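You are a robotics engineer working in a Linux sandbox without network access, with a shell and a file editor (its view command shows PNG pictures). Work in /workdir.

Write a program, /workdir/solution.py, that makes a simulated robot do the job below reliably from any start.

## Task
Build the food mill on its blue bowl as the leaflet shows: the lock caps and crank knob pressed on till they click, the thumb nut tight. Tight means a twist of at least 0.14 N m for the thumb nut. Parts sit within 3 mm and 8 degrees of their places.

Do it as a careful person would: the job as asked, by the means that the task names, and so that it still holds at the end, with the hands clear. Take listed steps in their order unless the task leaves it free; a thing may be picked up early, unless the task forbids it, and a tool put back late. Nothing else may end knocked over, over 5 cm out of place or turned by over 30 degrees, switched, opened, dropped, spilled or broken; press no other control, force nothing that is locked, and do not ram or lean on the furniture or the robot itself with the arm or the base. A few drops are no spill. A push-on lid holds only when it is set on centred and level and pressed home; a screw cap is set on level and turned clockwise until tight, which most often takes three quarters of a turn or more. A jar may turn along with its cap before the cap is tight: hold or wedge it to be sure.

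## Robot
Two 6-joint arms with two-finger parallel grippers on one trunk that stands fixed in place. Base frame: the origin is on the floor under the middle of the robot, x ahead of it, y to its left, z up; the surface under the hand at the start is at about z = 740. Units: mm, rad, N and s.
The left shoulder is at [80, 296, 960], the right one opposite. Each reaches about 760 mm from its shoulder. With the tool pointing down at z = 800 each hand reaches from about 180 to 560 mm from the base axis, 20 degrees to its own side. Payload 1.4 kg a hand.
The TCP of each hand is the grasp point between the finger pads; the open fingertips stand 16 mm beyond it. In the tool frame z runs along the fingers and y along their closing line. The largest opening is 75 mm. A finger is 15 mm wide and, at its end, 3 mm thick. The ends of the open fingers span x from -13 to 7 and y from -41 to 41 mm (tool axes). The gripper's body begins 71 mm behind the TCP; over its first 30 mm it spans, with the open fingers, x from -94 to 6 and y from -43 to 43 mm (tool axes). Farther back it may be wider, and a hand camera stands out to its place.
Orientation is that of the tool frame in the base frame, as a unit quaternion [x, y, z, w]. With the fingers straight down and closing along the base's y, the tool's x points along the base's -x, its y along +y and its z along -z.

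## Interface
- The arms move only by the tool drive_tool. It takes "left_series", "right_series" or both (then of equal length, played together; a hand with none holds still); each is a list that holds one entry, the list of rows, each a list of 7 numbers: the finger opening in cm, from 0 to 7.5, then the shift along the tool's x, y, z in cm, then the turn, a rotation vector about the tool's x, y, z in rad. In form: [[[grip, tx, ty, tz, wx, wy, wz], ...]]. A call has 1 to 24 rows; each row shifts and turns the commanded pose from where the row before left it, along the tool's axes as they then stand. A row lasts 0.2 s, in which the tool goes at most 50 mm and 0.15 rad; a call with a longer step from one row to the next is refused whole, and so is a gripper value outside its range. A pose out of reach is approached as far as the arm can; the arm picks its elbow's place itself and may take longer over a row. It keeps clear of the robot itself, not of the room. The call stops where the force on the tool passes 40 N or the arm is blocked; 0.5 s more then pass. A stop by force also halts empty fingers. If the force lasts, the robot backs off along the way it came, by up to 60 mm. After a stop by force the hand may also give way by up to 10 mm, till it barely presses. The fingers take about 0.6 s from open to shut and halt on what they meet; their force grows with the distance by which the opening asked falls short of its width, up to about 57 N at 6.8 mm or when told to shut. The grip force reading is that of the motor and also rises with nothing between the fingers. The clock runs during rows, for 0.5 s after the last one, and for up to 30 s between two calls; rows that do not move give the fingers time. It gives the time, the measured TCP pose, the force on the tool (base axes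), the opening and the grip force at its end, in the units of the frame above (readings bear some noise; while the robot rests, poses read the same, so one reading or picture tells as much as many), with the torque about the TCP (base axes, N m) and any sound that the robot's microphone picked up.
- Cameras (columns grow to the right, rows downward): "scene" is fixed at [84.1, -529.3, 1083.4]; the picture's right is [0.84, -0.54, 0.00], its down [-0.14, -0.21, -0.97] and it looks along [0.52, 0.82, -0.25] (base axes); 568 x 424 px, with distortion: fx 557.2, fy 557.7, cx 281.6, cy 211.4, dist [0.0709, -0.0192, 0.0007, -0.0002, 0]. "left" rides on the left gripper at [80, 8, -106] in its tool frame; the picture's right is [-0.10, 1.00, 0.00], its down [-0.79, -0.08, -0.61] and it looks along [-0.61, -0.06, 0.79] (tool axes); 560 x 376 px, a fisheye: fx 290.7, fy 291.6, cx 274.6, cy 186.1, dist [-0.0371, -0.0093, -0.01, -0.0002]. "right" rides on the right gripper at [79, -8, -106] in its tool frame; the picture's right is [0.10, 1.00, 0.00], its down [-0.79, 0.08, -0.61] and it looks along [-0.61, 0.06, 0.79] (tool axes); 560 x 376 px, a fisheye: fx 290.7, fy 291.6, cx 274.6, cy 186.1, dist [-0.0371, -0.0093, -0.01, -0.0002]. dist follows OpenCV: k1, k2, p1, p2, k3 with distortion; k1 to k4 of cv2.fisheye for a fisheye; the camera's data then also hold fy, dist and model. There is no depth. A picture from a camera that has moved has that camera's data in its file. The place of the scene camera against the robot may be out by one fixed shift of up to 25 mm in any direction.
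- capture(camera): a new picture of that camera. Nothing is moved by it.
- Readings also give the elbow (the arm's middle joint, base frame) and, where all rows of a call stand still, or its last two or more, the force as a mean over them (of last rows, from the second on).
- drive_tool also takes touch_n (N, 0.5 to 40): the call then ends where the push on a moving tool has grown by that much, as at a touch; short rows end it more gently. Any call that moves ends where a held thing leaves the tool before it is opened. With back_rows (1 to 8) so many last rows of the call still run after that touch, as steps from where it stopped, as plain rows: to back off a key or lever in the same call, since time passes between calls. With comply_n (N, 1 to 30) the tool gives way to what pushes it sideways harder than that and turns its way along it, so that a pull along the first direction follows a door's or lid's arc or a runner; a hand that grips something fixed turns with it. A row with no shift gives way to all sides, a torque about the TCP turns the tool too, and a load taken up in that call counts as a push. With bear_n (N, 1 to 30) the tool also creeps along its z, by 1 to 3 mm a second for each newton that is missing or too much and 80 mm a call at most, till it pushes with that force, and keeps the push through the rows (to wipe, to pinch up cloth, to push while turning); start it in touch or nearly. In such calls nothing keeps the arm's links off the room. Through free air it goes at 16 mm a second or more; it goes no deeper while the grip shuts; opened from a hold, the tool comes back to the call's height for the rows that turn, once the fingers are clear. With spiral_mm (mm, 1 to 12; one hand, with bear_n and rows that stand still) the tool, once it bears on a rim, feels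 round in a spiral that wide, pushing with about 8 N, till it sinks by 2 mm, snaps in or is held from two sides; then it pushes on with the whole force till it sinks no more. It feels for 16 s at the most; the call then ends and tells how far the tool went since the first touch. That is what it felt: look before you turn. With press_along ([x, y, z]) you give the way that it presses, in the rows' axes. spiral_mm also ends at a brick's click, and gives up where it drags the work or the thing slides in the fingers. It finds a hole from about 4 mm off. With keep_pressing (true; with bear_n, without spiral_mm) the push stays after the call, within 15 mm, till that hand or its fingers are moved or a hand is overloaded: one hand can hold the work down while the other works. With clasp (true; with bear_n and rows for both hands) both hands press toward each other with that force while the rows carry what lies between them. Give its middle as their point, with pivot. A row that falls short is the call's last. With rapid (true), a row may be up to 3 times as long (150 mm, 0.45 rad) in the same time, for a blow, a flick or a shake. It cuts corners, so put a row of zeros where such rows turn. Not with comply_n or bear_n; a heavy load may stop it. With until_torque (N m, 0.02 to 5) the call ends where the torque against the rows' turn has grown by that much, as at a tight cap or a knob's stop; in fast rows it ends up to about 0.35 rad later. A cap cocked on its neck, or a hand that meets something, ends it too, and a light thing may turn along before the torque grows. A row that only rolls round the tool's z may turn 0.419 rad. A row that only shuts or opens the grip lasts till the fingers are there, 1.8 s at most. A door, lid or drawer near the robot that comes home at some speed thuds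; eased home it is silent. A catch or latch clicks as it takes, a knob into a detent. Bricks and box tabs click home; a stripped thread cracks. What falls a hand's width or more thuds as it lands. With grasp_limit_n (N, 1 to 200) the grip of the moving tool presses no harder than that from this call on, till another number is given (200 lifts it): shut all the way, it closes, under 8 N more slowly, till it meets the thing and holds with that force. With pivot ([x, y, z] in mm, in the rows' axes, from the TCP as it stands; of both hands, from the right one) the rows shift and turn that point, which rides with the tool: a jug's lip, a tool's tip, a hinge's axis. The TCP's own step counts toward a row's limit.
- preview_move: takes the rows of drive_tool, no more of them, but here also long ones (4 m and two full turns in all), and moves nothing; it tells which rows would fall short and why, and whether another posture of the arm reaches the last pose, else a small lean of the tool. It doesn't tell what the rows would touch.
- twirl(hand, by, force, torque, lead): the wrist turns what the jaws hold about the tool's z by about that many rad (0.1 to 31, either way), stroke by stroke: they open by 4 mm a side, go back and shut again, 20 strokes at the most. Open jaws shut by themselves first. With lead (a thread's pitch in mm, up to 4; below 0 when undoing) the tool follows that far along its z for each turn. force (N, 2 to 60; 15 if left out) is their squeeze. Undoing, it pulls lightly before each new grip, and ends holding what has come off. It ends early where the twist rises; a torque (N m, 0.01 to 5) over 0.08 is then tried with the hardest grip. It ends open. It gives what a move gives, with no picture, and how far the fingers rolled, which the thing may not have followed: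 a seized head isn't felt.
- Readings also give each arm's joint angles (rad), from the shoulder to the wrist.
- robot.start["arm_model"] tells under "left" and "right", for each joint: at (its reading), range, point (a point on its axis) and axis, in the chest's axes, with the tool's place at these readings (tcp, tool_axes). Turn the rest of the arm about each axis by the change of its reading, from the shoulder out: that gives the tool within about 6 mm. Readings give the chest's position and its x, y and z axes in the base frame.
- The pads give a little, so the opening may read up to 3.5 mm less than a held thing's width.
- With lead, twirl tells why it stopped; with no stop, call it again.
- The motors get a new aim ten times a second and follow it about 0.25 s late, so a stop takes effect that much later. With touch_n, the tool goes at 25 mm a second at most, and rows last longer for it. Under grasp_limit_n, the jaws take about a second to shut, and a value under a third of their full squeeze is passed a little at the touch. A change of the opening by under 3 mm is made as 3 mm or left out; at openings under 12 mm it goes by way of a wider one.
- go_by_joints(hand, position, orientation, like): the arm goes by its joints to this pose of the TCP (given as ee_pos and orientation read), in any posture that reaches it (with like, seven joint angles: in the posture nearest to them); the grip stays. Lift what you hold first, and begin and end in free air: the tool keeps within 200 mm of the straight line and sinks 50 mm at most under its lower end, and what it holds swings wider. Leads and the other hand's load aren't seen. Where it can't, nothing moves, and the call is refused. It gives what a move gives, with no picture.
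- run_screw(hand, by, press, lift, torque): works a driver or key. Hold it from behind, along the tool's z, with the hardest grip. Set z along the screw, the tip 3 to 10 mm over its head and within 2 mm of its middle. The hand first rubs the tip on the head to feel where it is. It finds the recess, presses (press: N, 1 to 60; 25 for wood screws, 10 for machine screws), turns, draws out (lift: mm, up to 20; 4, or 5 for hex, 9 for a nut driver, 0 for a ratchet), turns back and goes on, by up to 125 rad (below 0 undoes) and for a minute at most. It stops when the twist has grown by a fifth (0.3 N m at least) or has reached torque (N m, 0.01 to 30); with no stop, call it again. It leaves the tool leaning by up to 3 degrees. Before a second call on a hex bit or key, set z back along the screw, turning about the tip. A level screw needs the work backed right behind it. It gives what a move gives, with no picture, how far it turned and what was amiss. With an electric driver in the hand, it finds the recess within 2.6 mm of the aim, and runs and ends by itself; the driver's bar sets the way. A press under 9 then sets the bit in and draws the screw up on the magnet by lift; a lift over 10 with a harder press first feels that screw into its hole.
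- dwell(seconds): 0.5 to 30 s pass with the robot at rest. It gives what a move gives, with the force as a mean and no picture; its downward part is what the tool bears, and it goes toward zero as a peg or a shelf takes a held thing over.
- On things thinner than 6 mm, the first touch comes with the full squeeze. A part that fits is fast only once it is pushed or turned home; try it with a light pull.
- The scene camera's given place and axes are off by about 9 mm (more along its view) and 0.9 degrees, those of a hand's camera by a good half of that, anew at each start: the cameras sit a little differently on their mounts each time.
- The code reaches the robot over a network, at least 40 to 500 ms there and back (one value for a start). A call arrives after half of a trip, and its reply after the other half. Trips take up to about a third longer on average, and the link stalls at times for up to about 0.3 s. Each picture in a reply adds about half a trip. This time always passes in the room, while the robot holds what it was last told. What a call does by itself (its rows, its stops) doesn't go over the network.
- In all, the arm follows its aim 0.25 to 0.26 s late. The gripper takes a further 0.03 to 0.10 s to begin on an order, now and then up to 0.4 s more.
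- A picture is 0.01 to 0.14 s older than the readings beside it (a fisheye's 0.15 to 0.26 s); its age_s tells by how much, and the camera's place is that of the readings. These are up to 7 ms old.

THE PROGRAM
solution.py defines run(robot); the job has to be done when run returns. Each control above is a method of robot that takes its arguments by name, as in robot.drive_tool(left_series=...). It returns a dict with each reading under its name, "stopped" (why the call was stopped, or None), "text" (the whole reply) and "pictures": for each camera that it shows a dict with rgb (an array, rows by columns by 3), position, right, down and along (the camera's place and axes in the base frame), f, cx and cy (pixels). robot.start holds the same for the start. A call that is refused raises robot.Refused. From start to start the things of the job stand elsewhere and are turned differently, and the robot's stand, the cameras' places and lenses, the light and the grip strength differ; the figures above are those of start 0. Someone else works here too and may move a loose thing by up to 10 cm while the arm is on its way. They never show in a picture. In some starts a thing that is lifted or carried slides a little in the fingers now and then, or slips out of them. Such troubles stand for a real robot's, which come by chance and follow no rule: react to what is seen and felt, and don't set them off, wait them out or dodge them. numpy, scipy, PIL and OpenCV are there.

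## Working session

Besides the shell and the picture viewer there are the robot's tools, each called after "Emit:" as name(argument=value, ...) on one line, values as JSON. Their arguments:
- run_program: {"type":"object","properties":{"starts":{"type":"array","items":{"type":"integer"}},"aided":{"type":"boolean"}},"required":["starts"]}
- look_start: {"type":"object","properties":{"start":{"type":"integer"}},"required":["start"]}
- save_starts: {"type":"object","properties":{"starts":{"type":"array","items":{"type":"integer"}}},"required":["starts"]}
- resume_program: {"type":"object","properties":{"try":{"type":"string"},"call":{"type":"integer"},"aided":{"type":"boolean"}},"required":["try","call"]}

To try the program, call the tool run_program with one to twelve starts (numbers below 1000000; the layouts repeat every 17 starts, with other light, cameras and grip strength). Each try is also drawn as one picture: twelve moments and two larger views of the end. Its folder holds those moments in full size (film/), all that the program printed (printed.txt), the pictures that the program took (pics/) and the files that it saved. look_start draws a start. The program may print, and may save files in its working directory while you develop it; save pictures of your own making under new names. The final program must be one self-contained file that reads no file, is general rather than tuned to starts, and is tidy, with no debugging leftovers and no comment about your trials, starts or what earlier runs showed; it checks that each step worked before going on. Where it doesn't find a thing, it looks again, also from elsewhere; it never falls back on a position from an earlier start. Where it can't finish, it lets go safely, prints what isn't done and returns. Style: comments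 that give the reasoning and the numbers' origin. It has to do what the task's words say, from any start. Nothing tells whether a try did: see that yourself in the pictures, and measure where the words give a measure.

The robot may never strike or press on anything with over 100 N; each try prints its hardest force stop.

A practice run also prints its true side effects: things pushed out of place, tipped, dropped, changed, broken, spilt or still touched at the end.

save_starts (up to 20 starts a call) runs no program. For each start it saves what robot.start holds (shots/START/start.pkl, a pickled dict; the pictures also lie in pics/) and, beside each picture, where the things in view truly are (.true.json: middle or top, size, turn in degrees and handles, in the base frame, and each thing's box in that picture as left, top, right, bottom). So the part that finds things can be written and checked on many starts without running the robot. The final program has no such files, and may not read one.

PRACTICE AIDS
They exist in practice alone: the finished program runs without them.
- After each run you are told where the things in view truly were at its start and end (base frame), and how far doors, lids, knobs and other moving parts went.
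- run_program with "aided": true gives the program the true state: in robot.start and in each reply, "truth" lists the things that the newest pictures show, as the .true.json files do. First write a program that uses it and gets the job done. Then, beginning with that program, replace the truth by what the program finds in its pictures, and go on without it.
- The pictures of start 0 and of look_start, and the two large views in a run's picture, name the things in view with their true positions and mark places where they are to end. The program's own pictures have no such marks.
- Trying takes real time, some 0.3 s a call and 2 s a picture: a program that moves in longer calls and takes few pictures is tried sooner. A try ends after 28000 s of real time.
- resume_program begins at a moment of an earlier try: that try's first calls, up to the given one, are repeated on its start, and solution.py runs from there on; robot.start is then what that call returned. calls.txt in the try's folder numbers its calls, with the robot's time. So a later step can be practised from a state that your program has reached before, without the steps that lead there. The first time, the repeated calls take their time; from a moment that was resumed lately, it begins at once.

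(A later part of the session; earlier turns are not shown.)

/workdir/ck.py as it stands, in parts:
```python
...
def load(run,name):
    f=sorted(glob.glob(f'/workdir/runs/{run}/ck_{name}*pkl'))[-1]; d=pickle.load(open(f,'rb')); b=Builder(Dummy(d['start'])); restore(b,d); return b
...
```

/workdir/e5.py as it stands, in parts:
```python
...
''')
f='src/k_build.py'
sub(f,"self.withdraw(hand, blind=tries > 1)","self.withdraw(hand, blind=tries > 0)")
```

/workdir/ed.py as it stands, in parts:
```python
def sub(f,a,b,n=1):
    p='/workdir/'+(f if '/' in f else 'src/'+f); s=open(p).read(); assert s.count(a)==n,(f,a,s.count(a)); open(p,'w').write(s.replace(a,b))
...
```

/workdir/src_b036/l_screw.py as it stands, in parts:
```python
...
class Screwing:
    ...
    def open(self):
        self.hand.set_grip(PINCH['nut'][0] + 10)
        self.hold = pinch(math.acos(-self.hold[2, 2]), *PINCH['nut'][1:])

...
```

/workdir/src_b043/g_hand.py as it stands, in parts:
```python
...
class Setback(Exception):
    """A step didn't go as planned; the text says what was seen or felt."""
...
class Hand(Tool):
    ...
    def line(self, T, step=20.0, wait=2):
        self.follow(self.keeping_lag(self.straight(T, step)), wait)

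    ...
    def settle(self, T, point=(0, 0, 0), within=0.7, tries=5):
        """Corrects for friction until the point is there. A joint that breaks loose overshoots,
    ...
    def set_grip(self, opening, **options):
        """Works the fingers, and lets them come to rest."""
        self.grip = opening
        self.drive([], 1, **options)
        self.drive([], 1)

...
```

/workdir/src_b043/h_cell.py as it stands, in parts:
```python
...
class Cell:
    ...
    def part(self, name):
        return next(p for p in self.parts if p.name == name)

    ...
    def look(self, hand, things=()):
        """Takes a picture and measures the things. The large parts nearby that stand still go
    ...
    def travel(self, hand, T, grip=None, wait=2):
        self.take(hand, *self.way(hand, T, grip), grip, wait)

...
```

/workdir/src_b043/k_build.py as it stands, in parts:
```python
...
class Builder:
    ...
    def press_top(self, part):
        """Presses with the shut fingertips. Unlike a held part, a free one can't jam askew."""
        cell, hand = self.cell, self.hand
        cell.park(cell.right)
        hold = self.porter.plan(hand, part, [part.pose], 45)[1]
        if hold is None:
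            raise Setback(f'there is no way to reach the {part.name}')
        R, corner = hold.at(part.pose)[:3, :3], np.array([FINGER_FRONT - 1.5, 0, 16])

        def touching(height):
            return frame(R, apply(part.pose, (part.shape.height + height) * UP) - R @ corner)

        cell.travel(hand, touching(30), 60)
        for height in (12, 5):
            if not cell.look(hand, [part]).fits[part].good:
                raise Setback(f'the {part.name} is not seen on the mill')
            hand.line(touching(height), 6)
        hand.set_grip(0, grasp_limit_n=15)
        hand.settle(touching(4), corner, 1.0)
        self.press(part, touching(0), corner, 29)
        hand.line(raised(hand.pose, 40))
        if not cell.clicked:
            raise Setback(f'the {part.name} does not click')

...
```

```bash
cd /workdir; sed -n 184,252p runs/043_start99/trace.txt | cut -c1-230; echo; grep -n -B22 -A4 "\[445\]" runs/043_start101/trace.txt | cut -c1-230 | head -60
```

```text
[451] CHECKPOINT 7_451 call 594 cpu 38 peak 224 MB clock [548.8]
[454]   look r bow:0.84 hop:0.91 bri:0.00! cra:0.95 cap:0.84
[455]  pick left pitch 34 cap est [431.2 -42.4 748.2] y-1 t0.0 z740.0 true [433 -44 748] y73 t0 z740
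[457]   look l cap:0.88
[461]   look l cap:0.89
[466]   look l cap:0.74
[466]  picked left open 15.7 slid [ 0.6 -0.8  0.4 -0.5 -0.1 -0. ]
[467]   !! ['heard: thud', 'stopped in row 8 (left hand): the held thing left the tool; the commanded pose is now the measured one']
[467] SETBACK the left arm was stopped: stopped in row 8 (left hand): the held thing left the tool; the commanded pose is now the measured one
[467] WITHDRAW left cap False
[471] WITHDRAW right None False
[475] == cap
[475] CHECKPOINT 7_475 call 636 cpu 41 peak 224 MB clock [587.0]
[478]   look l bow:0.69! hop:0.78 bri:0.82 cra:0.00!
[481]   look l bow:0.85 hop:0.82 bri:0.83 cra:0.00!
[481]  mill hopper est [511.4 126.1 830.2] y144 t0.2 z784.1 true [514 124 830] y-36 t0 z784
[481] SEARCH cap
[491]  find True cap est [387.3  -2.9 748.3] y-5 t90.0 z748.3 true [388  -3 748] y85 t88 z737
[494]   look l bow:0.82 hop:0.89 bri:0.92
[496]   look l 
[498]   look l bow:0.79 hop:0.90 bri:0.81 cra:0.83 cap:0.82
[499]  pick left pitch 35 cap est [387.4  -2.8 748.2] y173 t90.0 z748.2 true [388  -3 748] y85 t88 z737
[501]   look l bow:0.69 hop:0.75 bri:0.91 cap:0.76
[503]   look l bow:0.81 hop:0.75 bri:0.89 cap:0.70
[511]   look l bow:0.75 hop:0.78 bri:0.93 cap:0.83
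[511]  picked left open 15.9 slid [-3.8  0.1  0.1 -0.1 -0.8  0. ]
[514]   look l bow:0.77 cra:0.90 cap:0.76
[516]   hover miss [1.1 0.2 1. ] F [-1.3   2.43  0.9 ]
[520]  lower cap -> -0.8 at [-0.1  1.  -2. ] F [-0.66 -1.26  5.13]
[523] SEARCH cap
[534]  find True cap est [379.   52.7 748.2] y-0 t0.0 z740.0 true [383  52 748] y-7 t0 z740
[537]   look l bow:0.78 hop:0.76 bri:0.64 cra:0.73
[539]   look l bow:0.72 cra:0.00!
[542]   look l bow:0.78 hop:0.94 bri:0.76 cra:0.78 cap:0.92
[542]  pick left pitch 34 cap est [379.9  52.9 748.2] y-0 t0.0 z740.0 true [383  52 748] y-7 t0 z740
[545]   look l bow:0.66 hop:0.87 bri:0.90 cra:0.84 cap:0.87
[547]   look l bow:0.67 hop:0.79 bri:1.00 cra:0.77 cap:0.83
[553]   look l bow:0.71 hop:0.89 bri:0.98 cra:0.76 cap:0.85
[553]  picked left open 15.7 slid [ 0.5 -0.5 -0.6 -0.3 -0.1 -0. ]
[555]   look l bow:0.00! bri:0.88 hop:0.86 cap:0.82
[558]   look r bow:0.91 bri:0.93 hop:0.81 cap:0.89
[562]   look l bow:0.00! bri:0.81 hop:0.31! cap:0.80
[564]   look r bow:0.91! bri:0.90 hop:0.86 cap:0.95
[564]   seen at [-68.    0.8  95. ] tilt 2.6 play 0.15
[565]   hover miss [ 0.   0.2 -0.3] F [ 2.17 -0.61  0.29]
[566]   look l bri:0.87 hop:0.92 cap:0.81
[568]   look r bow:0.50! bri:0.91 hop:0.84 cap:0.70
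[568]   seen at [-73.1  -0.8  94.3] tilt 0.4 play 0.06
[574]   hover miss [-1.1  0.2 -1.4] F [ 3.6  -1.65 -0.22]
[575]   look l bow:0.00! bri:0.88 hop:0.88 cap:0.85
[577]   look r bow:0.55! bri:0.92 hop:0.82 cap:0.70
[577]   seen at [-72.5   0.   93.4] tilt 0.2 play 0.18
[582]   hover miss [-0.   0.3  0.3] F [ 0.4  -0.33  1.41]
[583]   look l bri:0.84 hop:0.89 cap:0.77
[585]   look r bow:0.38! bri:0.91 hop:0.83 cap:0.76
[585]   seen at [-73.5  -0.3  96. ] tilt 0.4 play 0.18
[592]  lower cap -> -0.5 at [ 4.2 -1.2 -1.7] F [-3.94  1.67  5.45]
[597]  pressed False [[-0.71, -0.43, 14.24], [1.31, -1.34, 18.6], [0.82, -1.63, 21.43], [-0.6, 0.57, 4.02]]
[601]   look l bri:0.89 hop:0.87 cap:0.78
[603]   look r bow:0.60! bri:0.89 hop:0.82 cap:0.87
[603]  left cap est [573.1  85.5 874. ] y11 t0.2 z865.8 true [575  80 875] y-3 t0 z866 | hopper est [511.6 126.3 830.2] y146 t0.2 z784.1 true [515 122 830] y-34 t0 z784
[603]  PRESS TOP
[606]   look l hop:0.87 bri:0.85 cap:0.65
[608]   look l bow:0.00! hop:0.96 bri:0.81 cap:0.66
[610]   !! ['heard: snap']
[617]  pressed True [[0.45, -0.42, 0.02], [-4.5, 2.08, -0.72], [-4.22, 1.67, -0.64], [1.74, -0.76, 6.61]]
[618] == cap
[618] CHECKPOINT 8_618 call 854 cpu 68 peak 227 MB clock [805.8]
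[622]   look r cap:0.87

163-[398]   seen at [-69.4   1.8  97.8] tilt 1.3 play 0.14
164-[404]   hover miss [ 0.1  0.  -0.8] F [ 4.11 -1.18  0.33]
165-[406]   look l bow:0.00! bri:0.96 hop:0.90 cap:0.82
166-[407]   look r bow:0.95! bri:0.96 hop:0.83 cap:0.74
167-[407]   seen at [-72.1   0.   93.5] tilt 3.7 play -0.09
168-[413]   hover miss [0.6 0.  0.7] F [-1.79  1.02 -0.96]
169-[414]   look l bow:0.00! bri:0.91 hop:0.92 cap:0.77
170-[415]   look r bow:0.92! bri:0.97 hop:0.82 cap:0.84
171-[415]   seen at [-73.4  -0.4  96. ] tilt 1.1 play -0.08
172-[418]   hover miss [ 0.2  0.1 -0.4] F [ 0.87 -0.31 -1.19]
173-[420]   look l bow:0.00! bri:0.92 hop:0.91 cap:0.83
174-[421]   look r bow:0.83! bri:0.96 hop:0.83 cap:0.87
175-[421]   seen at [-73.1  -0.1  93.9] tilt 1.0 play -0.16
176-[426]  lower cap -> 0.9 at [ 0.4 -0.5 -0.6] F [ 1.27 -0.12  3.78]
177-[431]  pressed False [[1.43, -1.5, 13.11], [1.91, -1.01, 17.47], [2.69, -1.97, 20.29], [-3.75, 1.07, -0.04]]
178-[435]   look l bow:0.00! bri:0.89 hop:0.91 cap:0.76
179-[436]   look r bow:0.82! bri:0.95 hop:0.85 cap:0.93
180-[436]  left cap est [571.2 151.7 874.5] y25 t0.3 z866.3 true [575 150 875] y-3 t0 z866 | hopper est [510.9 193.7 830.4] y145 t0.3 z784.3 true [515 192 830] y-35 t0 z784
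181-[436]  PRESS TOP
182-[440]   look l bow:0.00! hop:0.97 bri:0.81 cap:0.70
183-[443]   SURPRISE l cap
184-[443]   look l bow:0.00! hop:0.93 bri:0.85 cap:0.73
185:[445]   !! ['heard: snap']
186-[450]  pressed True [[3.54, -0.8, 1.74], [2.19, -0.62, 0.25], [4.42, -1.75, 1.28], [-0.47, 0.14, 2.1]]
187-[451] == cap
188-[451] CHECKPOINT 8_451 call 593 cpu 39 peak 225 MB clock [554.2]
189-[454]   look l bow:0.87 hop:0.94 bri:0.92 cra:0.76 cap:0.87
```

```bash
cd /workdir; grep -B14 -A4 "\[577\]" runs/041_start85/trace.txt | cut -c1-230 | head -40; cat > t92.py <<'E'
import pickle,sys
run,a,b=sys.argv[1],int(sys.argv[2]),int(sys.argv[3])
L=pickle.load(open('runs/'+run+'/log.pkl','rb'))['log']
for i in range(a-1,b):
    n,k,r=L[i]
    print(i+1,n,r.get('heard'),r.get('left_opening'),r.get('left_grip_force'),r.get('left_ee_pos'),r.get('left_mean force'),[(t['centre'],t['foot_top_z']) for t in r.get('truth',[]) if t['name']=='lock cap'])
E
python t92.py 043_start99 604 620; python t92.py 041_start85 572 586;  python t92.py 043_start100 492 506
```

```text
[549]   look r bow:0.87 bri:0.87 hop:0.85 cap:0.90
[549]   seen at [-73.   -0.2 100.1] tilt 0.4 play -0.08
[550]   hover miss [-0.3  0.1 -0.5] F [ 0.1  -0.32  1.26]
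[551]   look l bow:0.82 bri:0.84 hop:0.93 cap:0.65
[553]   look r bow:0.91 bri:0.89 hop:0.86 cap:0.82
[553]   seen at [-73.2  -0.1  94.6] tilt 3.8 play -0.06
[558]  lower cap -> 1.7 at [0.2 0.1 0.4] F [0.13 0.07 5.58]
[563]  pressed False [[-2.09, -0.01, 15.35], [-4.02, 0.04, 19.6], [-4.94, -0.34, 23.52], [-1.73, 0.07, 4.17]]
[567]   look l bow:0.86 bri:0.82 hop:0.93 cap:0.83
[569]   look r bow:0.84 bri:0.87 hop:0.86 cap:0.69
[569]  left cap est [455.5 234.4 874.1] y27 t0.1 z865.9 true [455 237 875] y158 t0 z866 | hopper est [526.4 249.2 830.2] y12 t0.2 z784.1 true [526 252 830] y-168 t0 z784
[569]  PRESS TOP
[572]   look l bow:0.83 hop:0.94 bri:0.89 cap:0.69
[575]   look l bow:0.87 hop:0.91 bri:0.85 cap:0.79
[577]   !! ['heard: snap']
[581]  pressed True [[-1.9, 1.14, -0.62], [2.46, -0.91, 1.88], [2.39, -0.64, 0.44], [-3.26, 0.01, 5.36]]
[582] == crank
[582] CHECKPOINT 9_582 call 740 cpu 52 clock [709.5]
[585]   look l bow:0.70 cra:0.91
604 drive_tool None 25.8 0.0 [570.2, 82.3, 924.3] None [([575.0, 80.0, 875.0], [866.0, 883.0]), ([463.0, -251.0, 748.0], [740.0, 757.0])]
605 drive_tool None 59.7 0.0 [572.8, 84.3, 924.9] [-4.77, 1.72, -0.98] [([575.0, 80.0, 875.0], [866.0, 883.0]), ([463.0, -251.0, 748.0], [740.0, 757.0])]
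606 capture None None None None None [([575.0, 80.0, 875.0], [866.0, 883.0]), ([463.0, -251.0, 748.0], [740.0, 757.0])]
607 drive_tool None 59.7 0.0 [570.6, 85.1, 905.8] [-0.89, 0.11, 0.71] [([575.0, 80.0, 875.0], [866.0, 883.0]), ([463.0, -251.0, 748.0], [740.0, 757.0])]
608 capture None None None None None [([575.0, 80.0, 875.0], [866.0, 883.0]), ([463.0, -251.0, 748.0], [740.0, 757.0])]
609 drive_tool None 59.7 0.2 [573.3, 83.9, 896.4] [2.48, -0.83, 0.53] [([575.0, 80.0, 875.0], [866.0, 883.0]), ([463.0, -251.0, 748.0], [740.0, 757.0])]
610 drive_tool snap 0.0 0.1 [576.7, 82.8, 898.0] [-1.23, 0.31, -0.14] [([575.0, 80.0, 875.0], [866.0, 883.0]), ([463.0, -251.0, 748.0], [740.0, 757.0])]
611 drive_tool None 0.0 0.1 [576.7, 82.8, 898.0] [-3.4, 1.42, -0.94] [([575.0, 80.0, 875.0], [866.0, 883.0]), ([463.0, -251.0, 748.0], [740.0, 757.0])]
612 drive_tool None 0.0 0.0 [576.4, 82.9, 898.2] [4.61, -1.93, 1.88] [([575.0, 80.0, 875.0], [866.0, 883.0]), ([463.0, -251.0, 748.0], [740.0, 757.0])]
613 drive_tool None 0.0 0.1 [575.6, 83.5, 898.4] [5.14, -2.14, 2.11] [([575.0, 80.0, 875.0], [866.0, 883.0]), ([463.0, -251.0, 748.0], [740.0, 757.0])]
614 drive_tool None 0.0 0.0 [574.2, 81.1, 898.3] [0.45, -0.42, 0.02] [([575.0, 80.0, 875.0], [866.0, 883.0]), ([463.0, -251.0, 748.0], [740.0, 757.0])]
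615 drive_tool None 0.0 0.0 [568.8, 83.9, 898.9] [-4.5, 2.08, -0.72] [([575.0, 80.0, 875.0], [866.0, 883.0]), ([463.0, -251.0, 748.0], [740.0, 757.0])]
616 drive_tool None 0.0 0.0 [572.2, 83.8, 899.8] [-4.22, 1.67, -0.64] [([575.0, 80.0, 875.0], [866.0, 883.0]), ([463.0, -251.0, 748.0], [740.0, 757.0])]
617 drive_tool None 0.0 0.2 [573.4, 83.7, 896.2] [1.74, -0.76, 6.61] [([578.0, 79.0, 874.0], [865.0, 883.0]), ([463.0, -251.0, 748.0], [740.0, 757.0])]
618 drive_tool None 0.0 0.0 [569.8, 84.4, 931.9] [-3.38, 1.16, -0.51] [([575.0, 80.0, 875.0], [866.0, 883.0]), ([463.0, -251.0, 748.0], [740.0, 757.0])]
619 drive_tool None 0.0 0.0 [333.7, 288.1, 928.4] None [([575.0, 80.0, 875.0], [866.0, 883.0]), ([463.0, -251.0, 748.0], [740.0, 757.0])]
620 drive_tool None 0.0 0.1 [332.4, 288.5, 928.0] [1.92, 0.14, 0.68] [([575.0, 80.0, 875.0], [866.0, 883.0]), ([463.0, -251.0, 748.0], [740.0, 757.0])]
572 capture None None None None None [([455.0, 237.0, 875.0], [866.0, 883.0]), ([597.0, 267.0, 873.0], [865.0, 882.0])]
573 drive_tool None 59.7 0.0 [451.5, 235.7, 907.8] [-0.4, 0.16, 0.74] [([455.0, 237.0, 875.0], [866.0, 883.0]), ([597.0, 267.0, 873.0], [865.0, 882.0])]
574 capture None None None None None [([455.0, 237.0, 875.0], [866.0, 883.0]), ([597.0, 267.0, 873.0], [865.0, 882.0])]
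575 capture None None None None None [([455.0, 237.0, 875.0], [866.0, 883.0]), ([597.0, 267.0, 873.0], [865.0, 882.0])]
576 drive_tool None 59.7 0.1 [455.2, 234.8, 901.5] [-0.19, 0.0, 0.85] [([455.0, 237.0, 875.0], [866.0, 883.0]), ([597.0, 267.0, 873.0], [865.0, 882.0])]
577 drive_tool snap 0.7 0.1 [457.5, 234.5, 900.3] [-0.31, 0.19, 0.33] [([455.0, 237.0, 873.0], [865.0, 882.0]), ([597.0, 267.0, 873.0], [865.0, 882.0])]
578 drive_tool None 0.7 0.1 [457.5, 234.5, 900.3] [-1.9, 1.14, -0.62] [([455.0, 237.0, 873.0], [865.0, 882.0]), ([597.0, 267.0, 873.0], [865.0, 882.0])]
579 drive_tool None 0.7 0.1 [456.4, 236.9, 899.4] [2.46, -0.91, 1.88] [([455.0, 237.0, 873.0], [865.0, 882.0]), ([597.0, 267.0, 873.0], [865.0, 882.0])]
580 drive_tool None 0.7 0.1 [456.2, 236.5, 899.7] [2.39, -0.64, 0.44] [([455.0, 237.0, 873.0], [865.0, 882.0]), ([597.0, 267.0, 873.0], [865.0, 882.0])]
581 drive_tool None 0.7 0.3 [456.4, 236.6, 898.2] [-3.26, 0.01, 5.36] [([455.0, 237.0, 873.0], [865.0, 882.0]), ([597.0, 267.0, 873.0], [865.0, 882.0])]
582 drive_tool None 0.7 0.0 [457.1, 237.5, 931.1] [0.66, -0.22, -1.2] [([455.0, 237.0, 873.0], [865.0, 882.0]), ([597.0, 267.0, 873.0], [865.0, 882.0])]
583 drive_tool None 74.6 0.2 [326.1, 488.3, 883.1] [0.42, -0.29, 1.17] [([455.0, 237.0, 873.0], [865.0, 882.0]), ([597.0, 267.0, 873.0], [865.0, 882.0])]
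584 capture None None None None None [([455.0, 237.0, 873.0], [865.0, 882.0]), ([597.0, 267.0, 873.0], [865.0, 882.0])]
585 capture None None None None None [([455.0, 237.0, 873.0], [865.0, 882.0]), ([597.0, 267.0, 873.0], [865.0, 882.0])]
586 drive_tool None 74.6 0.1 [335.2, 292.2, 924.5] None [([455.0, 237.0, 873.0], [865.0, 882.0]), ([597.0, 267.0, 873.0], [865.0, 882.0])]
492 capture None None None None None [([553.0, 82.0, 875.0], [866.0, 883.0])]
493 capture None None None None None [([553.0, 82.0, 875.0], [866.0, 883.0])]
494 capture None None None None None [([553.0, 82.0, 875.0], [866.0, 883.0])]
495 drive_tool None 25.7 0.0 [547.6, 74.6, 939.4] None [([553.0, 82.0, 875.0], [866.0, 883.0])]
496 drive_tool None 59.8 0.1 [551.9, 72.1, 937.7] [-3.8, 2.1, -0.76] [([553.0, 82.0, 875.0], [866.0, 883.0])]
497 capture None None None None None [([553.0, 82.0, 875.0], [866.0, 883.0])]
498 drive_tool None 59.8 0.0 [545.7, 73.6, 913.4] [3.08, -1.44, 0.49] [([553.0, 82.0, 875.0], [866.0, 883.0])]
499 capture None None None None None [([553.0, 82.0, 875.0], [866.0, 883.0])]
500 capture None None None None None [([553.0, 82.0, 875.0], [866.0, 883.0])]
501 drive_tool None 59.8 0.1 [549.1, 72.0, 912.4] [0.93, -0.57, -0.28] [([553.0, 82.0, 875.0], [866.0, 883.0])]
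502 drive_tool None 0.0 38.8 [549.8, 72.2, 911.6] [1.58, -0.68, -0.19] [([553.0, 82.0, 875.0], [866.0, 883.0])]
503 drive_tool None 0.0 39.0 [549.7, 72.0, 911.5] [3.39, -1.57, 0.43] [([553.0, 82.0, 875.0], [866.0, 883.0])]
504 drive_tool snap 0.0 39.8 [548.4, 71.5, 905.2] [0.85, -0.2, 12.89] [([554.0, 81.0, 873.0], [865.0, 882.0])]
505 drive_tool None 0.0 38.1 [550.0, 72.8, 908.4] [-4.42, 2.3, 2.52] [([553.0, 82.0, 873.0], [865.0, 882.0])]
506 drive_tool None 0.0 39.3 [551.6, 72.9, 948.1] [-2.95, 1.72, -0.34] [([553.0, 82.0, 873.0], [865.0, 882.0])]
```

```bash
cd /workdir; python - <<'E'
from ed import *
sub('src/k_build.py','''        cell.travel(hand, touching(30), 60)
        for height in (12, 5):
            if not cell.look(hand, [part]).fits[part].good:
                raise Setback(f'the {part.name} is not seen on the mill')
            hand.line(touching(height), 6)
        hand.set_grip(0, grasp_limit_n=15)
        hand.settle(touching(4), corner, 1.0)
''','''        cell.travel(hand, touching(30), 60)
        for height in (17, 13):
            if not cell.look(hand, [part]).fits[part].good:
                raise Setback(f'the {part.name} is not seen on the mill')
            hand.line(touching(height), 6)
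        # The fingers shut well above the part: if they slip over its edge, that sounds like its click.
        hand.set_grip(0, grasp_limit_n=15)
        hand.line(touching(6), 3)
        hand.settle(touching(4), corner, 1.0)
''')
E
grep -B22 -A26 "SETBACK" runs/043_start97/trace.txt | cut -c1-200 | grep -B22 -A26 "spring sits"
```

```text
[300]   look l bow:0.00! hop:0.72 bri:0.99 rot:0.77 spr:0.94
[302]   look r bow:0.88! hop:0.89 rot:0.83 spr:0.89
[304]   look l bow:0.00! hop:0.75 bri:0.99 rot:0.74 spr:0.88
[306]   look r bow:0.67! hop:0.90 rot:0.71 spr:0.89
[306]   seen at [ -4.6   1.6 100.8] tilt 0.5 play -0.20
[310]   hover miss [ 0.  -0.1  0.5] F [-2.05  0.31 -1.26]
[312]   look l bow:0.00! hop:0.72 bri:0.99 rot:0.74 spr:0.85
[313]   look r bow:0.67! hop:0.89 rot:0.82 spr:0.94
[313]   seen at [  1.2   0.1 103.9] tilt 0.5 play 0.14
[319]   hover miss [ 0.8 -0.4  0.8] F [ 0.82 -0.11  0.65]
[320]   look l bow:0.00! hop:0.75 bri:0.98 rot:0.75 spr:0.85
[321]   look r bow:0.83! hop:0.91 rot:0.77 spr:0.94
[321]   seen at [  0.8   0.1 103. ] tilt 0.7 play -0.15
[327]   hover miss [-0.7 -0.  -0.7] F [-0.07 -0.38 -0.22]
[328]   look l bow:0.00! hop:0.76 bri:0.99 rot:0.77 spr:0.88
[329]   look r bow:0.83! hop:0.89 rot:0.85 spr:0.89
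[329]   seen at [ -0.5   0.1 101. ] tilt 0.7 play -0.07
[353]  lower spring -> 1.5 at [ 0.1  0.4 -1.9] F [-0.27  0.59 10.97]
[357]   look l bow:0.00! hop:0.74 bri:0.98 rot:0.74 spr:0.78
[358]   look r bow:0.90! hop:0.90 rot:0.70! spr:0.62
[360]   look l bow:0.77! hop:0.72 bri:0.96 rot:0.78 spr:0.89
[363]   look l bow:0.88! hop:0.73 bri:0.97 rot:0.75 spr:0.83
[363] SETBACK the spring sits -6.7 mm high and leans by 1 degrees
[363] WITHDRAW left None False
[367] WITHDRAW right None False
[371] == spring
[371] CHECKPOINT 4_371 call 473 cpu 40 peak 255 MB clock [521.8]
[374]   look l bow:0.83 hop:0.77
[376]   look l bow:0.88 hop:0.78
[376]  mill hopper est [562.  146.5 830.4] y-5 t0.1 z784.3 true [560 146 830] y176 t0 z784
[378]   look l hop:0.73 bow:1.00! nut:0.89 cap:0.93 spr:0.68
[378]  pick left pitch 22 spring est [557.8 148.6 827. ] y-35 t0.5 z817.1 true [561 146 834] y125 t0 z824
[380]   SURPRISE l spring
[380]   look l bow:0.00! hop:0.75 bri:0.98 spr:0.75
[383]   SURPRISE l hopper
[383]   look l bow:0.79! hop:0.78 bri:0.98 spr:0.52
[390]   look l bow:0.00! hop:0.70 bri:0.97 spr:0.44!
[390]  picked left open 14.5 slid [ 5.7  1.1  5.4 -1.   0.4 -0. ]
[392]   look l bow:0.00! hop:0.73 bri:0.96 rot:0.73 spr:0.93
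[395]   look r bow:0.93! hop:0.87 rot:0.82 spr:0.85!
[398]   look l bow:0.00! hop:0.76 bri:0.98 rot:0.74 spr:0.93
[400]   look r bow:0.74! hop:0.88 rot:0.82 spr:0.80!
[400]   seen at [  0.5   0.8 107.7] tilt 0.7 play -0.17
[402]   hover miss [-0.1 -0.1 -0.1] F [ 2.17 -0.5   0.27]
[404]   look l bow:0.00! hop:0.74 bri:0.98 rot:0.76 spr:0.79
[406]   look r bow:0.77! hop:0.89 rot:0.85 spr:0.00!
[406]   seen at [ -0.4  -0.2 102.1] tilt 0.7 play 0.08
[415]  lower spring -> 44.0 at [ 1.   0.4 42.3] F [0.74 0.16 6.22]
[416]   !! ['the left tool went since the first touch: [0.7, -2.4, 0.7]']
```

```bash
cd /workdir; grep -B12 -A16 "crank sits" runs/043_start96/trace.txt | cut -c1-200;  grep -B16 -A16 "SETBACK a pose" runs/043_start104/trace.txt | cut -c1-200; grep "crank askew" runs/043_start{104,98}/trace.txt | cut -c1-200
```

```text
[553]   look r bow:0.00! hop:0.83 bri:0.89 rot:0.91 cra:0.79
[553]   seen at [ -1.   -0.9 104.1] tilt 0.1 play 0.01
[557]   hover miss [-0.   0.3  0.1] F [-0.14  0.19 -0.84]
[559]   look l bow:0.00! hop:0.83 bri:0.84 rot:0.69 cra:0.76
[561]   look r bow:0.00! hop:0.83 bri:0.91 rot:0.84 cra:0.80
[561]   seen at [ -0.6   0.4 102.1] tilt 0.1 play -0.14
[570]  lower crank -> 1.5 at [-0.1 -0.5  0.1] F [-0.92  0.33  3.98]
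[575]   look l bow:0.00! hop:0.79 bri:0.88 rot:0.70 cra:0.83
[577]   look r bow:0.00! hop:0.85 bri:0.87 rot:0.81 cra:0.91
[580]   SURPRISE l rotor
[580]   look l bow:0.00! hop:0.73 bri:0.81 rot:0.80 cra:0.85
[582]   look l bow:0.00! hop:0.74 bri:0.84 rot:0.65 cra:0.83
[582] SETBACK the crank sits 2.6 mm high and leans by 10 degrees
[582] WITHDRAW left None False
[586] WITHDRAW right None False
[590] == crank
[590] CHECKPOINT 9_590 call 776 cpu 51 peak 228 MB clock [706.5]
[594]   look l bow:0.65 hop:0.76 bri:0.71
[596]   look l bow:0.86 hop:0.79 bri:0.82
[596]  mill hopper est [535.9 149.1 830.5] y141 t0.1 z784.4 true [538 150 830] y-39 t0 z784
[598]   look l hop:0.76 bri:0.71 bow:0.00! cra:0.86
[598]  pick left pitch 19 crank est [559.6 150.6 879.7] y5 t9.4 z870.6 true [563 152 879] y5 t8 z861
[600]   look l bow:0.00! hop:0.78 bri:0.90 cra:0.85
[602]   look l bow:0.81! hop:0.82 bri:0.80 cra:0.79
[608]   look l bow:0.00! hop:0.77 bri:0.86 cra:0.79
[608]  picked left open 21.6 slid [-0.5 -0.1 -0.1 -0.7  0.   0.1]
[610]   look l bow:0.00! hop:0.80 bri:0.83 rot:0.68 cra:0.75
[613]   look r bow:0.00! hop:0.84 bri:0.94 rot:0.81 cra:0.93
[616]   look l bow:0.00! hop:0.80 bri:0.83 rot:0.76 cra:0.70
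[596]   look l bri:0.87 hop:0.91 cap:0.86
[598]   look r bow:0.00! bri:0.90 cra:0.95 hop:0.89 cap:0.90
[598]  left cap est [633.6 140.3 873.2] y12 t0.3 z865.0 true [635 143 873] y-151 t0 z865 | hopper est [560.6 144.1 830.2] y-3 t0.1 z784.1 true [562 147 830] y177 t0 z784
[598] == cap
[598] CHECKPOINT 8_598 call 773 cpu 51 peak 226 MB clock [737.5]
[602]   look r cap:0.89
[603]  pick left pitch 22 cap est [325.5 -92.2 748.4] y0 t0.1 z740.2 true [326 -90 748] y-162 t0 z740
[605]   look l cap:0.80
[607]   look l cap:0.76
[612]   look l cap:0.71
[612]  picked left open 15.6 slid [-0.  -0.2 -0.3 -0.9 -0.2 -0. ]
[615]   look l bow:0.74 bri:0.74 cra:0.00! hop:0.87 cap:0.70
[618]   look r bow:0.92! bri:0.96 cra:1.00 hop:0.84 cap:0.54
[620]   look l bow:0.89 bri:0.81 cra:0.00! hop:0.86 cap:0.57
[622]   look r bow:0.92! bri:0.94 cra:1.00 hop:0.79 cap:0.79
[622]   seen at [-73.5  -0.4 100.2] tilt 21.3 play 0.11
[622] SETBACK a pose is out of the left arm's reach
[622] WITHDRAW left cap False
[626]   look l bow:0.83 hop:0.87 bri:0.91 cra:0.00! cap:0.84
[628]   look l cap:0.69
[629]   hover miss [-0.2 -1.2 -0.7] F [-3.    4.41  0.73]
[632]  lower cap -> 3.9 at [-2.4  2.   1.3] F [-1.73  2.77  9.23]
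[634] SETBACK a pose is out of the left arm's reach
[634] WITHDRAW left None True
[637] WITHDRAW right None False
[641] == cap
[641] CHECKPOINT 8_641 call 833 cpu 54 peak 227 MB clock [805.2]
[644]   look l bow:0.82 hop:0.83 bri:0.77 cra:0.00!
[646]   look l bow:0.85 hop:0.86 bri:0.87 cra:0.88
[646]  mill hopper est [561.3 144.3 830.2] y-3 t0.1 z784.1 true [562 147 830] y177 t0 z784
[646] SEARCH cap
[657]  find True cap est [320.1 -87.2 748.2] y0 t0.0 z740.0 true [322 -83 748] y-159 t0 z740
[660]   look r 
[662]   look r 
[665]   look r cap:0.92
[666]  pick left pitch 22 cap est [320.3 -85.9 748.2] y0 t0.0 z740.0 true [322 -83 748] y-159 t0 z740
[668]   look l cap:0.81
[670]   look l cap:0.78
[680]   look l cap:0.69
runs/043_start104/trace.txt:[1219]  crank askew -8.0 (true -8) crank -120/-119 rotor 68/-111 sd 0.4 nut-rot 10
runs/043_start104/trace.txt:[1327]  crank askew -3.0 (true -7) crank -113/-117 rotor 70/-110 sd 1.1 nut-rot 10
runs/043_start98/trace.txt:[978]  crank askew -11.5 (true -10) crank 71/70 rotor 82/-100 sd 0.4 nut-rot 99
runs/043_start98/trace.txt:[1039]  crank askew -12.3 (true -10) crank -150/-151 rotor -138/39 sd 0.4 nut-rot 99
runs/043_start98/trace.txt:[1128]  crank askew -10.1 (true -10) crank -145/-146 rotor -135/44 sd 1.0 nut-rot 99
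runs/043_start98/trace.txt:[1150]  crank askew -1.9 (true -5) crank -136/-139 rotor -134/46 sd 1.0 nut-rot 99
```

```bash
cd /workdir; for r in runs/043_start*; do echo $r; grep "crank askew\|heard: snap" $r/trace.txt | tail -4| cut -c1-110; done; grep -n "def find_turn" -A42 src/i_find.py; grep -n "def likely_turns" -A22 src/i_find.py
```

```text
runs/043_start100
[958]  crank askew -11.1 (true -11) crank 97/97 rotor 108/-72 sd 0.4 nut-rot 135
[1041]   !! ['heard: snap']
[1057]  crank askew -10.6 (true -11) crank 96/96 rotor 106/-73 sd 1.0 nut-rot 135
[1078]  crank askew -1.6 (true -1) crank 105/106 rotor 107/-73 sd 1.0 nut-rot 135
runs/043_start101
[492]   !! ['heard: snap']
[930]  crank askew -3.3 (true -4) crank 104/104 rotor 107/-72 sd 0.3 nut-rot -139
[1006]   !! ['heard: snap']
[1020]  crank askew -0.8 (true 1) crank 105/107 rotor 106/-74 sd 1.0 nut-rot -138
runs/043_start102
[1020]  crank askew -11.6 (true -12) crank 102/102 rotor 114/-66 sd 0.3 nut-rot -158
[1081]   !! ['heard: snap']
[1099]  crank askew -12.2 (true -11) crank 101/103 rotor 114/-66 sd 1.0 nut-rot -158
[1122]  crank askew -2.3 (true -1) crank 111/113 rotor 114/-66 sd 1.0 nut-rot -158
runs/043_start103
[1117]   !! ['heard: snap']
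[1134]  crank askew -4.9 (true -2) crank 112/115 rotor 117/-63 sd 1.1 nut-rot -67
[1157]  crank askew 3.5 (true 6) crank 120/123 rotor 117/-63 sd 1.1 nut-rot -67
[1183]  crank askew -2.3 (true 1) crank 114/118 rotor 117/-63 sd 1.0 nut-rot -68
runs/043_start104
[758]   !! ['heard: snap']
[1219]  crank askew -8.0 (true -8) crank -120/-119 rotor 68/-111 sd 0.4 nut-rot 10
[1312]   !! ['heard: snap']
[1327]  crank askew -3.0 (true -7) crank -113/-117 rotor 70/-110 sd 1.1 nut-rot 10
runs/043_start105
[1126]   !! ['heard: snap']
[1140]  crank askew -5.0 (true -5) crank 139/140 rotor 84/-95 sd 1.1 nut-rot -32
[1162]  crank askew -5.6 (true -3) crank 140/141 rotor 86/-96 sd 1.1 nut-rot -32
[1182]  crank askew -0.4 (true 1) crank 144/145 rotor 84/-96 sd 1.1 nut-rot -32
runs/043_start94
[1202]   !! ['heard: snap']
[1218]  crank askew -9.3 (true -10) crank -156/-157 rotor -147/-147 sd 1.1 nut-rot -46
[1241]  crank askew 3.8 (true 1) crank -142/-144 rotor -146/-145 sd 1.0 nut-rot -47
[1267]  crank askew -0.1 (true -1) crank -145/-146 rotor -145/-145 sd 1.0 nut-rot -46
runs/043_start95
[1103]   !! ['heard: snap']
[1117]  crank askew -14.0 (true -12) crank -158/-157 rotor -144/35 sd 1.0 nut-rot -81
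[1138]  crank askew 4.3 (true 6) crank -137/-138 rotor -142/36 sd 1.0 nut-rot -81
[1159]  crank askew -0.8 (true -1) crank -142/-143 rotor -141/38 sd 1.0 nut-rot -82
runs/043_start96
[1053]  crank askew -6.4 (true -4) crank -44/-44 rotor 82/-100 sd 0.4 nut-rot -165
[1092]  crank askew -1.5 (true -1) crank -149/-149 rotor -28/152 sd 0.4 nut-rot -164
[1166]   !! ['heard: snap']
[1181]  crank askew 0.9 (true -2) crank -147/-149 rotor -28/153 sd 1.1 nut-rot -165
runs/043_start97
[1096]  crank askew -11.9 (true -11) crank 110/111 rotor 62/62 sd 0.4 nut-rot -46
[1165]   !! ['heard: snap']
[1179]  crank askew -15.9 (true -12) crank 107/110 rotor 62/62 sd 1.1 nut-rot -46
[1203]  crank askew -2.8 (true 0) crank 120/122 rotor 63/62 sd 1.1 nut-rot -46
runs/043_start98
[1039]  crank askew -12.3 (true -10) crank -150/-151 rotor -138/39 sd 0.4 nut-rot 99
[1114]   !! ['heard: snap']
[1128]  crank askew -10.1 (true -10) crank -145/-146 rotor -135/44 sd 1.0 nut-rot 99
[1150]  crank askew -1.9 (true -5) crank -136/-139 rotor -134/46 sd 1.0 nut-rot 99
runs/043_start99
[1205]   !! ['heard: snap']
[1219]  crank askew -5.2 (true -5) crank -155/-157 rotor 31/-152 sd 1.0 nut-rot -58
[1239]  crank askew 3.7 (true 2) crank -148/-149 rotor 28/-151 sd 1.1 nut-rot -58
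[1259]  crank askew -1.9 (true -1) crank -151/-153 rotor 31/-152 sd 1.0 nut-rot -57
214:    def find_turn(self, part, views, along, period=2 * math.pi):
215-        """Finds how far a part has turned about the mill's axis, together with 'along'; gives
216-        whether the views show that. A turn that hides much of it would fit by its middle alone."""
217-        # Under the crank and caps the bridge fits by 0.6 or more, and at a wrong turn by 0.45 at most.
218-        before, best = self.belief.snapshot(), (0.53 if part.name == 'bridge' else 0.62, None)
219-        plain = 0.4 if part.name in ('bridge', 'knob') or any(p.parent is part for p in self.cell.parts) else 0.7
220-        for turn in self.likely_turns(part, views, along, period, 4 * DEG)[:5]:
221-            self.belief.spin(along, wrap(turn, period))
222-            self.belief.loosen(along, spreads(0, (0, 0, 8)))
223-            fits = [self.cell.measure(view, [part])[part] for view in views]
224-            matches = [fit.match for fit in fits if fit.seen > plain]
225-            if matches and np.mean(matches) > best[0]:
226-                best = np.mean(matches), self.belief.snapshot()
227-            self.belief.restore(before)
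228-        self.belief.restore(best[1] or before)
229-        return best[1] is not None
230-
231-    def judge(self, part, pose, views):
232-        """Takes the part to be at the pose, and gives how well its edges then agree with the views."""
233-        before = self.belief.snapshot()
234-        self.lay(part, pose, 3 + 0.06 * part.shape.radius, 8)
235-        best = self.plain_views(part, views)[:3]
236-        if part.name in ('hopper', 'rotor') and best:
237-            # Their colour shows only the middle; the ears and blades then tell the turn.
238-            for view in best:
239-                self.cell.measure(view, [part])
240-            pose = part.pose @ frame(rot_z(self.likely_turns(part, best, part, math.pi, 6 * DEG)[0]))
241-            self.belief.restore(before)
242-            self.lay(part, pose, 3, 8)
243-        matches = [self.cell.measure(view, [part])[part].match for view in best]
244-        if part.name in TWINS and not slanted(pose) and self.is_its_twin(part, views):
245-            return 0.0
246-        return (sum(matches) + 0.25) / (len(matches) + 0.5)
247-
248-    def is_its_twin(self, part, views):
249-        """Goes by the brightness of the side: a cap's is under -1.4, the spring's over -1.2. Seen
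250-        steeply, the side blurs into the top, so such views count less."""
251-        sides, weights = [], []
252-        for view in self.plain_views(part, views):
253-            T = self.belief.between(view.hand.camera, part, view.states)[0]
254-            eye = unit(inv(T)[:3, 3])
255-            bearings = math.atan2(eye[1], eye[0]) + np.linspace(-0.9, 0.9, 7)
256-            X = np.array([[(7.6 * math.cos(a), 7.6 * math.sin(a), z) for a in bearings] for z in range(4, 13)])
200:    def likely_turns(self, part, views, along, period, step):
201-        """The turns about the z of 'along' with which the part's edges lie best on the views', best first."""
202-        turns = np.arange(0, period, step)
203-        scores = np.zeros(len(turns))
204-        for view in views:
205-            axis, screens = self.belief.between(view.hand.camera, along, view.states)[0], self.cell.screens(view, [part])
206-            for i, turn in enumerate(turns):
207-                fit = Fit(view, part.shape, axis @ frame(rot_z(turn)) @ inv(along.pose) @ part.pose, screens)
208-                if len(fit.X) > 10:
209-                    uv, normals, _ = fit.project()
210-                    scores[i] += view.edge_score(uv, normals)
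211-        peaks = np.flatnonzero((scores >= np.roll(scores, 1)) & (scores >= np.roll(scores, -1)))
212-        return turns[peaks[np.argsort(-scores[peaks])]]
213-
214-    def find_turn(self, part, views, along, period=2 * math.pi):
215-        """Finds how far a part has turned about the mill's axis, together with 'along'; gives
216-        whether the views show that. A turn that hides much of it would fit by its middle alone."""
217-        # Under the crank and caps the bridge fits by 0.6 or more, and at a wrong turn by 0.45 at most.
218-        before, best = self.belief.snapshot(), (0.53 if part.name == 'bridge' else 0.62, None)
219-        plain = 0.4 if part.name in ('bridge', 'knob') or any(p.parent is part for p in self.cell.parts) else 0.7
220-        for turn in self.likely_turns(part, views, along, period, 4 * DEG)[:5]:
221-            self.belief.spin(along, wrap(turn, period))
222-            self.belief.loosen(along, spreads(0, (0, 0, 8)))
```

```bash
cd /workdir; cat t87.py; cat src/c_parts.py | sed -n 1,151p
```

```text
# find_crank offline, on the views that the runs took
from ck import *
import re
for run in sys.argv[1:]:
    lines=open(f'runs/{run}/trace.txt').read().split('\n'); ix=lambda l:int(l[1:l.index(']')]); out=[]
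    if not glob.glob(f'runs/{run}/log.pkl') or not any('crank askew' in l for l in lines): continue
    on=False
    for i,l in enumerate(lines):
        on|='left knob' in l
        if 'crank askew' not in l: continue
        j=i-1; n=0
        while 'look l' in lines[j] and 'kno:' not in lines[j] and 'nut:' not in lines[j] or 'SURPRISE' in lines[j] or 'tight' in lines[j]: j-=1
        looks=[ix(x) for x in lines[j+1:i] if 'look l' in x]
        b=load(run,'end' if on else '11_'); c=b.cell
        if on!=(c.part('knob').parent is c.part('crank')): continue
        V=views_of(b,run,looks[0]-1,looks[-1]); b.cell.clutter=[]
        def gen(*a):
            for v in V:
                c.measure(v,[c.part('hopper'),c.part('bridge')],.55,4.); yield v
        b.views_of_mill=gen; y=lambda n:next(t['yaw'] for v in V for t in v.truth if TRUE.get(t['name'])==n)
        try:
            a=b.find_crank()/DEG; e=wrap(yaw_of(c.part('crank').pose)/DEG-y('crank'),360)
            out.append('%s%+.0f/%+.0f'%('XX' if abs(e)>5 else '',a-wrap(y('crank')-y('rotor'),60),e))
        except Setback: out.append('none')
        except StopIteration: out.append('?')
    print(run,*out,flush=True)
# ----------------------------------------------------------------------------------------------
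# Models of the parts and of the gripper, measured from close pictures. A part's origin is the
# middle of its foot as it stands in the finished mill, with z up along its bore.
# ----------------------------------------------------------------------------------------------

POST_X, PIN_X = 73.0, 48.0          # the hopper's posts and the crank's pin, from the mill's axis


def ear(side):
    """One of the hopper's two ears, with its post."""
    outline = [(side * 62, -13), (side * 85, -13), (side * 85, 13), (side * 62, 13)]
    return prism(outline, 64.3, 70, seams=(3,)), rod(4, 70, 92.2, (side * POST_X, 0), soft=(1,))


def blade(start, pieces=5):
    """One of the rotor's two blades, as flat pieces: it curls up by 16 mm over 143 degrees."""
    def corner(i, r, under=0):
        a = start + (143 * i / pieces - 2) * DEG
        return r * math.cos(a), r * math.sin(a), 0.2 + 16.2 * (i / pieces) ** 2.3 - under

    return [Hull([corner(k, r, under) for k in (i, i + 1) for r in (9, 36.5) for under in (0, 0.2)],
                 [(corner(i, 36.5), corner(i + 1, 36.5))]
                 + [(corner(k, 11), corner(k, 36.5)) for k in (i, i + 1) if k in (0, pieces)])
            for i in range(pieces)]


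SHAPES = {
    'bowl': Shape(Lathe([(0, 0), (48, 0), (62.8, 33.3), (62.8, 62), (57.6, 62), (57.6, 33.7), (45, 9), (0, 9)])),
    'hopper': Shape(Lathe([(32, 0), (42, 0), (42, 18), (53.5, 18), (53.5, 11), (56, 11), (56, 18), (64, 18), (64, 21),
                           (43.5, 21), (62.5, 69.1), (59, 69.1), (38.7, 12), (38.7, 3), (32, 3)], soft=(2, 3, 4, 6, 9)),
                    *ear(1), *ear(-1)),
    'disc': Shape(Lathe([(0, 0), (38, 0), (38, 2.4), (5.9, 2.4), (5.9, 28.5), (0, 28.5)], soft=(3,))),
    'rotor': Shape(Lathe([(0, 0), (10.5, 0), (10.5, 34), (5.5, 34), (5.5, 78), (4.5, 78), (4.5, 87.5), (2.9, 87.5),
                          (2.9, 99), (0, 99)], soft=(1, 3, 5, 7)), *blade(0), *blade(math.pi)),
    'spring': Shape(Lathe([(6, 0), (7.6, 0), (7.6, 19.8), (6, 19.8)], soft=(0, 3))),
    'collar': Shape(tube(6.5, 10.9, 0, 10)),
    'bridge': Shape(bar(-84.3, 84.3, 11, 0, 10.1, holes=[(0, 6.2), (POST_X, 4.5), (-POST_X, 4.5)])),
    'cap': Shape(rod(8.25, 0, 16.4)),
    'crank': Shape(tube(4.8, 10.9, 0, 10), bar(9, PIN_X - 5, 6.9, 0, 6.2, seams=(1, 3)),
                   rod(8.9, 0, 6.3, (PIN_X, 0)), rod(4, 6.3, 26, (PIN_X, 0), soft=(1,))),
    'nut': Shape(Lathe([(0, 0), (7.4, 0), (7.4, 13.3), (13.4, 13.3), (13.4, 21.6), (0, 21.6)])),
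    'knob': Shape(Lathe([(5.2, 0), (11, 0), (11, 31.3), (0, 31.3), (0, 21), (5.2, 21)], soft=(5,))),
}


# The ways a part may rest, as tilt and roll in degrees: first as it is laid out, then as it may
# land when dropped. The large parts are too steady to tip over.
UPRIGHT, ON_SIDE = (0, 0), (90, 0)
RESTS = {'spring': [UPRIGHT, ON_SIDE], 'collar': [UPRIGHT, ON_SIDE], 'cap': [UPRIGHT, ON_SIDE],
         'knob': [ON_SIDE, UPRIGHT], 'nut': [UPRIGHT, (65, 0), ON_SIDE, (180, 0)],
         'bridge': [UPRIGHT, (90, 90)], 'crank': [UPRIGHT, (90, 87.6), (90, -87.6)]}


def resting(name, tilt=0.0, roll=0.0):
    """Pose of a part that touches z = 0 with its middle over the origin: rolled about its axis,
    then tilted toward +x."""
    R = rot_y(tilt) @ rot_z(roll)
    T = frame(R, -R @ SHAPES[name].middle)
    return raised(T, -apply(T, SHAPES[name].points)[:, 2].min())


def rests(name):
    return [resting(name, tilt * DEG, roll * DEG) for tilt, roll in RESTS.get(name, [UPRIGHT])]


def attitude(pose):
    return tilt_of(pose), math.atan2(pose[2, 1], -pose[2, 0])


def fallen(pose):
    return tilt_of(pose) > 40 * DEG


def slanted(pose):
    """Neither upright nor upside down."""
    return abs(pose[2, 2]) < 0.975


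def landed(name, pose, tilt=None):
    """The pose on the table under this one, with the given tilt or else the next one it can fall to."""
    now, roll = attitude(pose)
    if tilt is None:
        tilt = max(t for t in (0, 65, 90, 180) if t < now / DEG + 10) * DEG
    heading = yaw_of(pose @ frame(rot_z(-roll) @ rot_y(-now)))
    return frame(rot_z(heading), (*apply(pose, SHAPES[name].middle)[:2], TABLE)) @ resting(name, tilt, roll)


# A finger in the tool's frame, from its inner face outward. Sections: (z, back x, thickness).
FINGER_FRONT = 6.5
FINGER_SECTIONS = [(16, -5.7, 2.65), (-10.3, -30, 7.1), (-40, -62, 19.3), (-56, -94, 26)]


def finger_shape(side):
    corners = [[(x, side * y, z) for x in (FINGER_FRONT, back) for y in (0, thick)]
               for z, back, thick in FINGER_SECTIONS]
    # Grown by 1 mm, so that no edge is looked for right beside the finger's own.
    return Shape(*(Hull(a + b, grow=1.0) for a, b in zip(corners, corners[1:])))


def finger_cloud(side):
    """Points along a finger's four long edges, 3 mm apart near its tip."""
    z = -np.concatenate([np.arange(-16, 10, 3), np.arange(10, 57, 5.75)])
    depth, back, thick = np.array(FINGER_SECTIONS).T
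    back, thick = np.interp(-z, -depth, back), np.interp(-z, -depth, thick)
    return np.vstack([np.column_stack([back + (FINGER_FRONT - back) * k, side * y, z])
                      for k in (0, 0.5, 1) for y in (0 * z, thick)])


FINGERS = {side: finger_shape(side) for side in (1, -1)}
FINGER_CLOUDS = {side: finger_cloud(side) for side in (1, -1)}
PALM = Shape(Hull(list(itertools.product((-94, 7), (-50, 50), (-56, -100))), grow=1.0))
PALM_CLOUD = np.array([(x, y, -58) for x in np.linspace(-94, 7, 9) for y in np.linspace(-45, 45, 9)])
# Balls (centres, radius) about the camera with its rod, and about the motor and the wrist.
HAND_BALLS = [(np.array([(80, -10, -106), (80, 10, -106), (90, 0, -120), (45, 0, -115)]), 24.0),
              (np.array([(-43, 0, -105), (-43, 0, -140), (-43, 0, -175)]), 45.0)]
BODY = Shape(Hull(list(itertools.product((6, 114), (-34, 34), (-82, -144)))),
             Hull(list(itertools.product((-90, 4), (-46, 46), (-100, -220)))))


def gripper_shapes(T, opening):
    return [(FINGERS[s], T @ shift(y=s * opening / 2)) for s in (1, -1)] + [(PALM, T)]


def gripper_cloud(opening):
    return np.vstack([FINGER_CLOUDS[s] + (0, s * opening / 2, 0) for s in (1, -1)] + [PALM_CLOUD])


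class FingerOutline:
    """The open fingers' outline as their own camera sees it: the outer edge, the tip, and the
    inner face's back edge."""

    middle, radius = np.array([0.0, 0.0, -10.0]), 45.0

    def __init__(self, opening):
        self.half = opening / 2

    def edges(self, eye, gap):
        outer = [(FINGER_FRONT, 2.95, 14), (FINGER_FRONT, 7.1, -10.3), (FINGER_FRONT, 22.2, -47)]
        inner = [(-8.6, 0, 13), (-13.4, 0, 8), (-19.7, 0, 0), (-25.8, 0, -10), (-32.2, 0, -20)]
        tip = [(FINGER_FRONT, 0.8, 16), (FINGER_FRONT, 2.0, 16)]
        found = []
        for line, step in ((outer, 2.0), (inner, 2.0), (tip, 0.4)):
            for side in (1, -1):
                X = (np.array(line) + (0, self.half, 0)) * (1, side, 1)
                found += [sample_line(a, b, step) for a, b in zip(X, X[1:])]
        return np.vstack([e[0] for e in found]), np.vstack([e[1] for e in found])

    def hides(self, X, eye):
        return np.zeros(len(X), bool)
```

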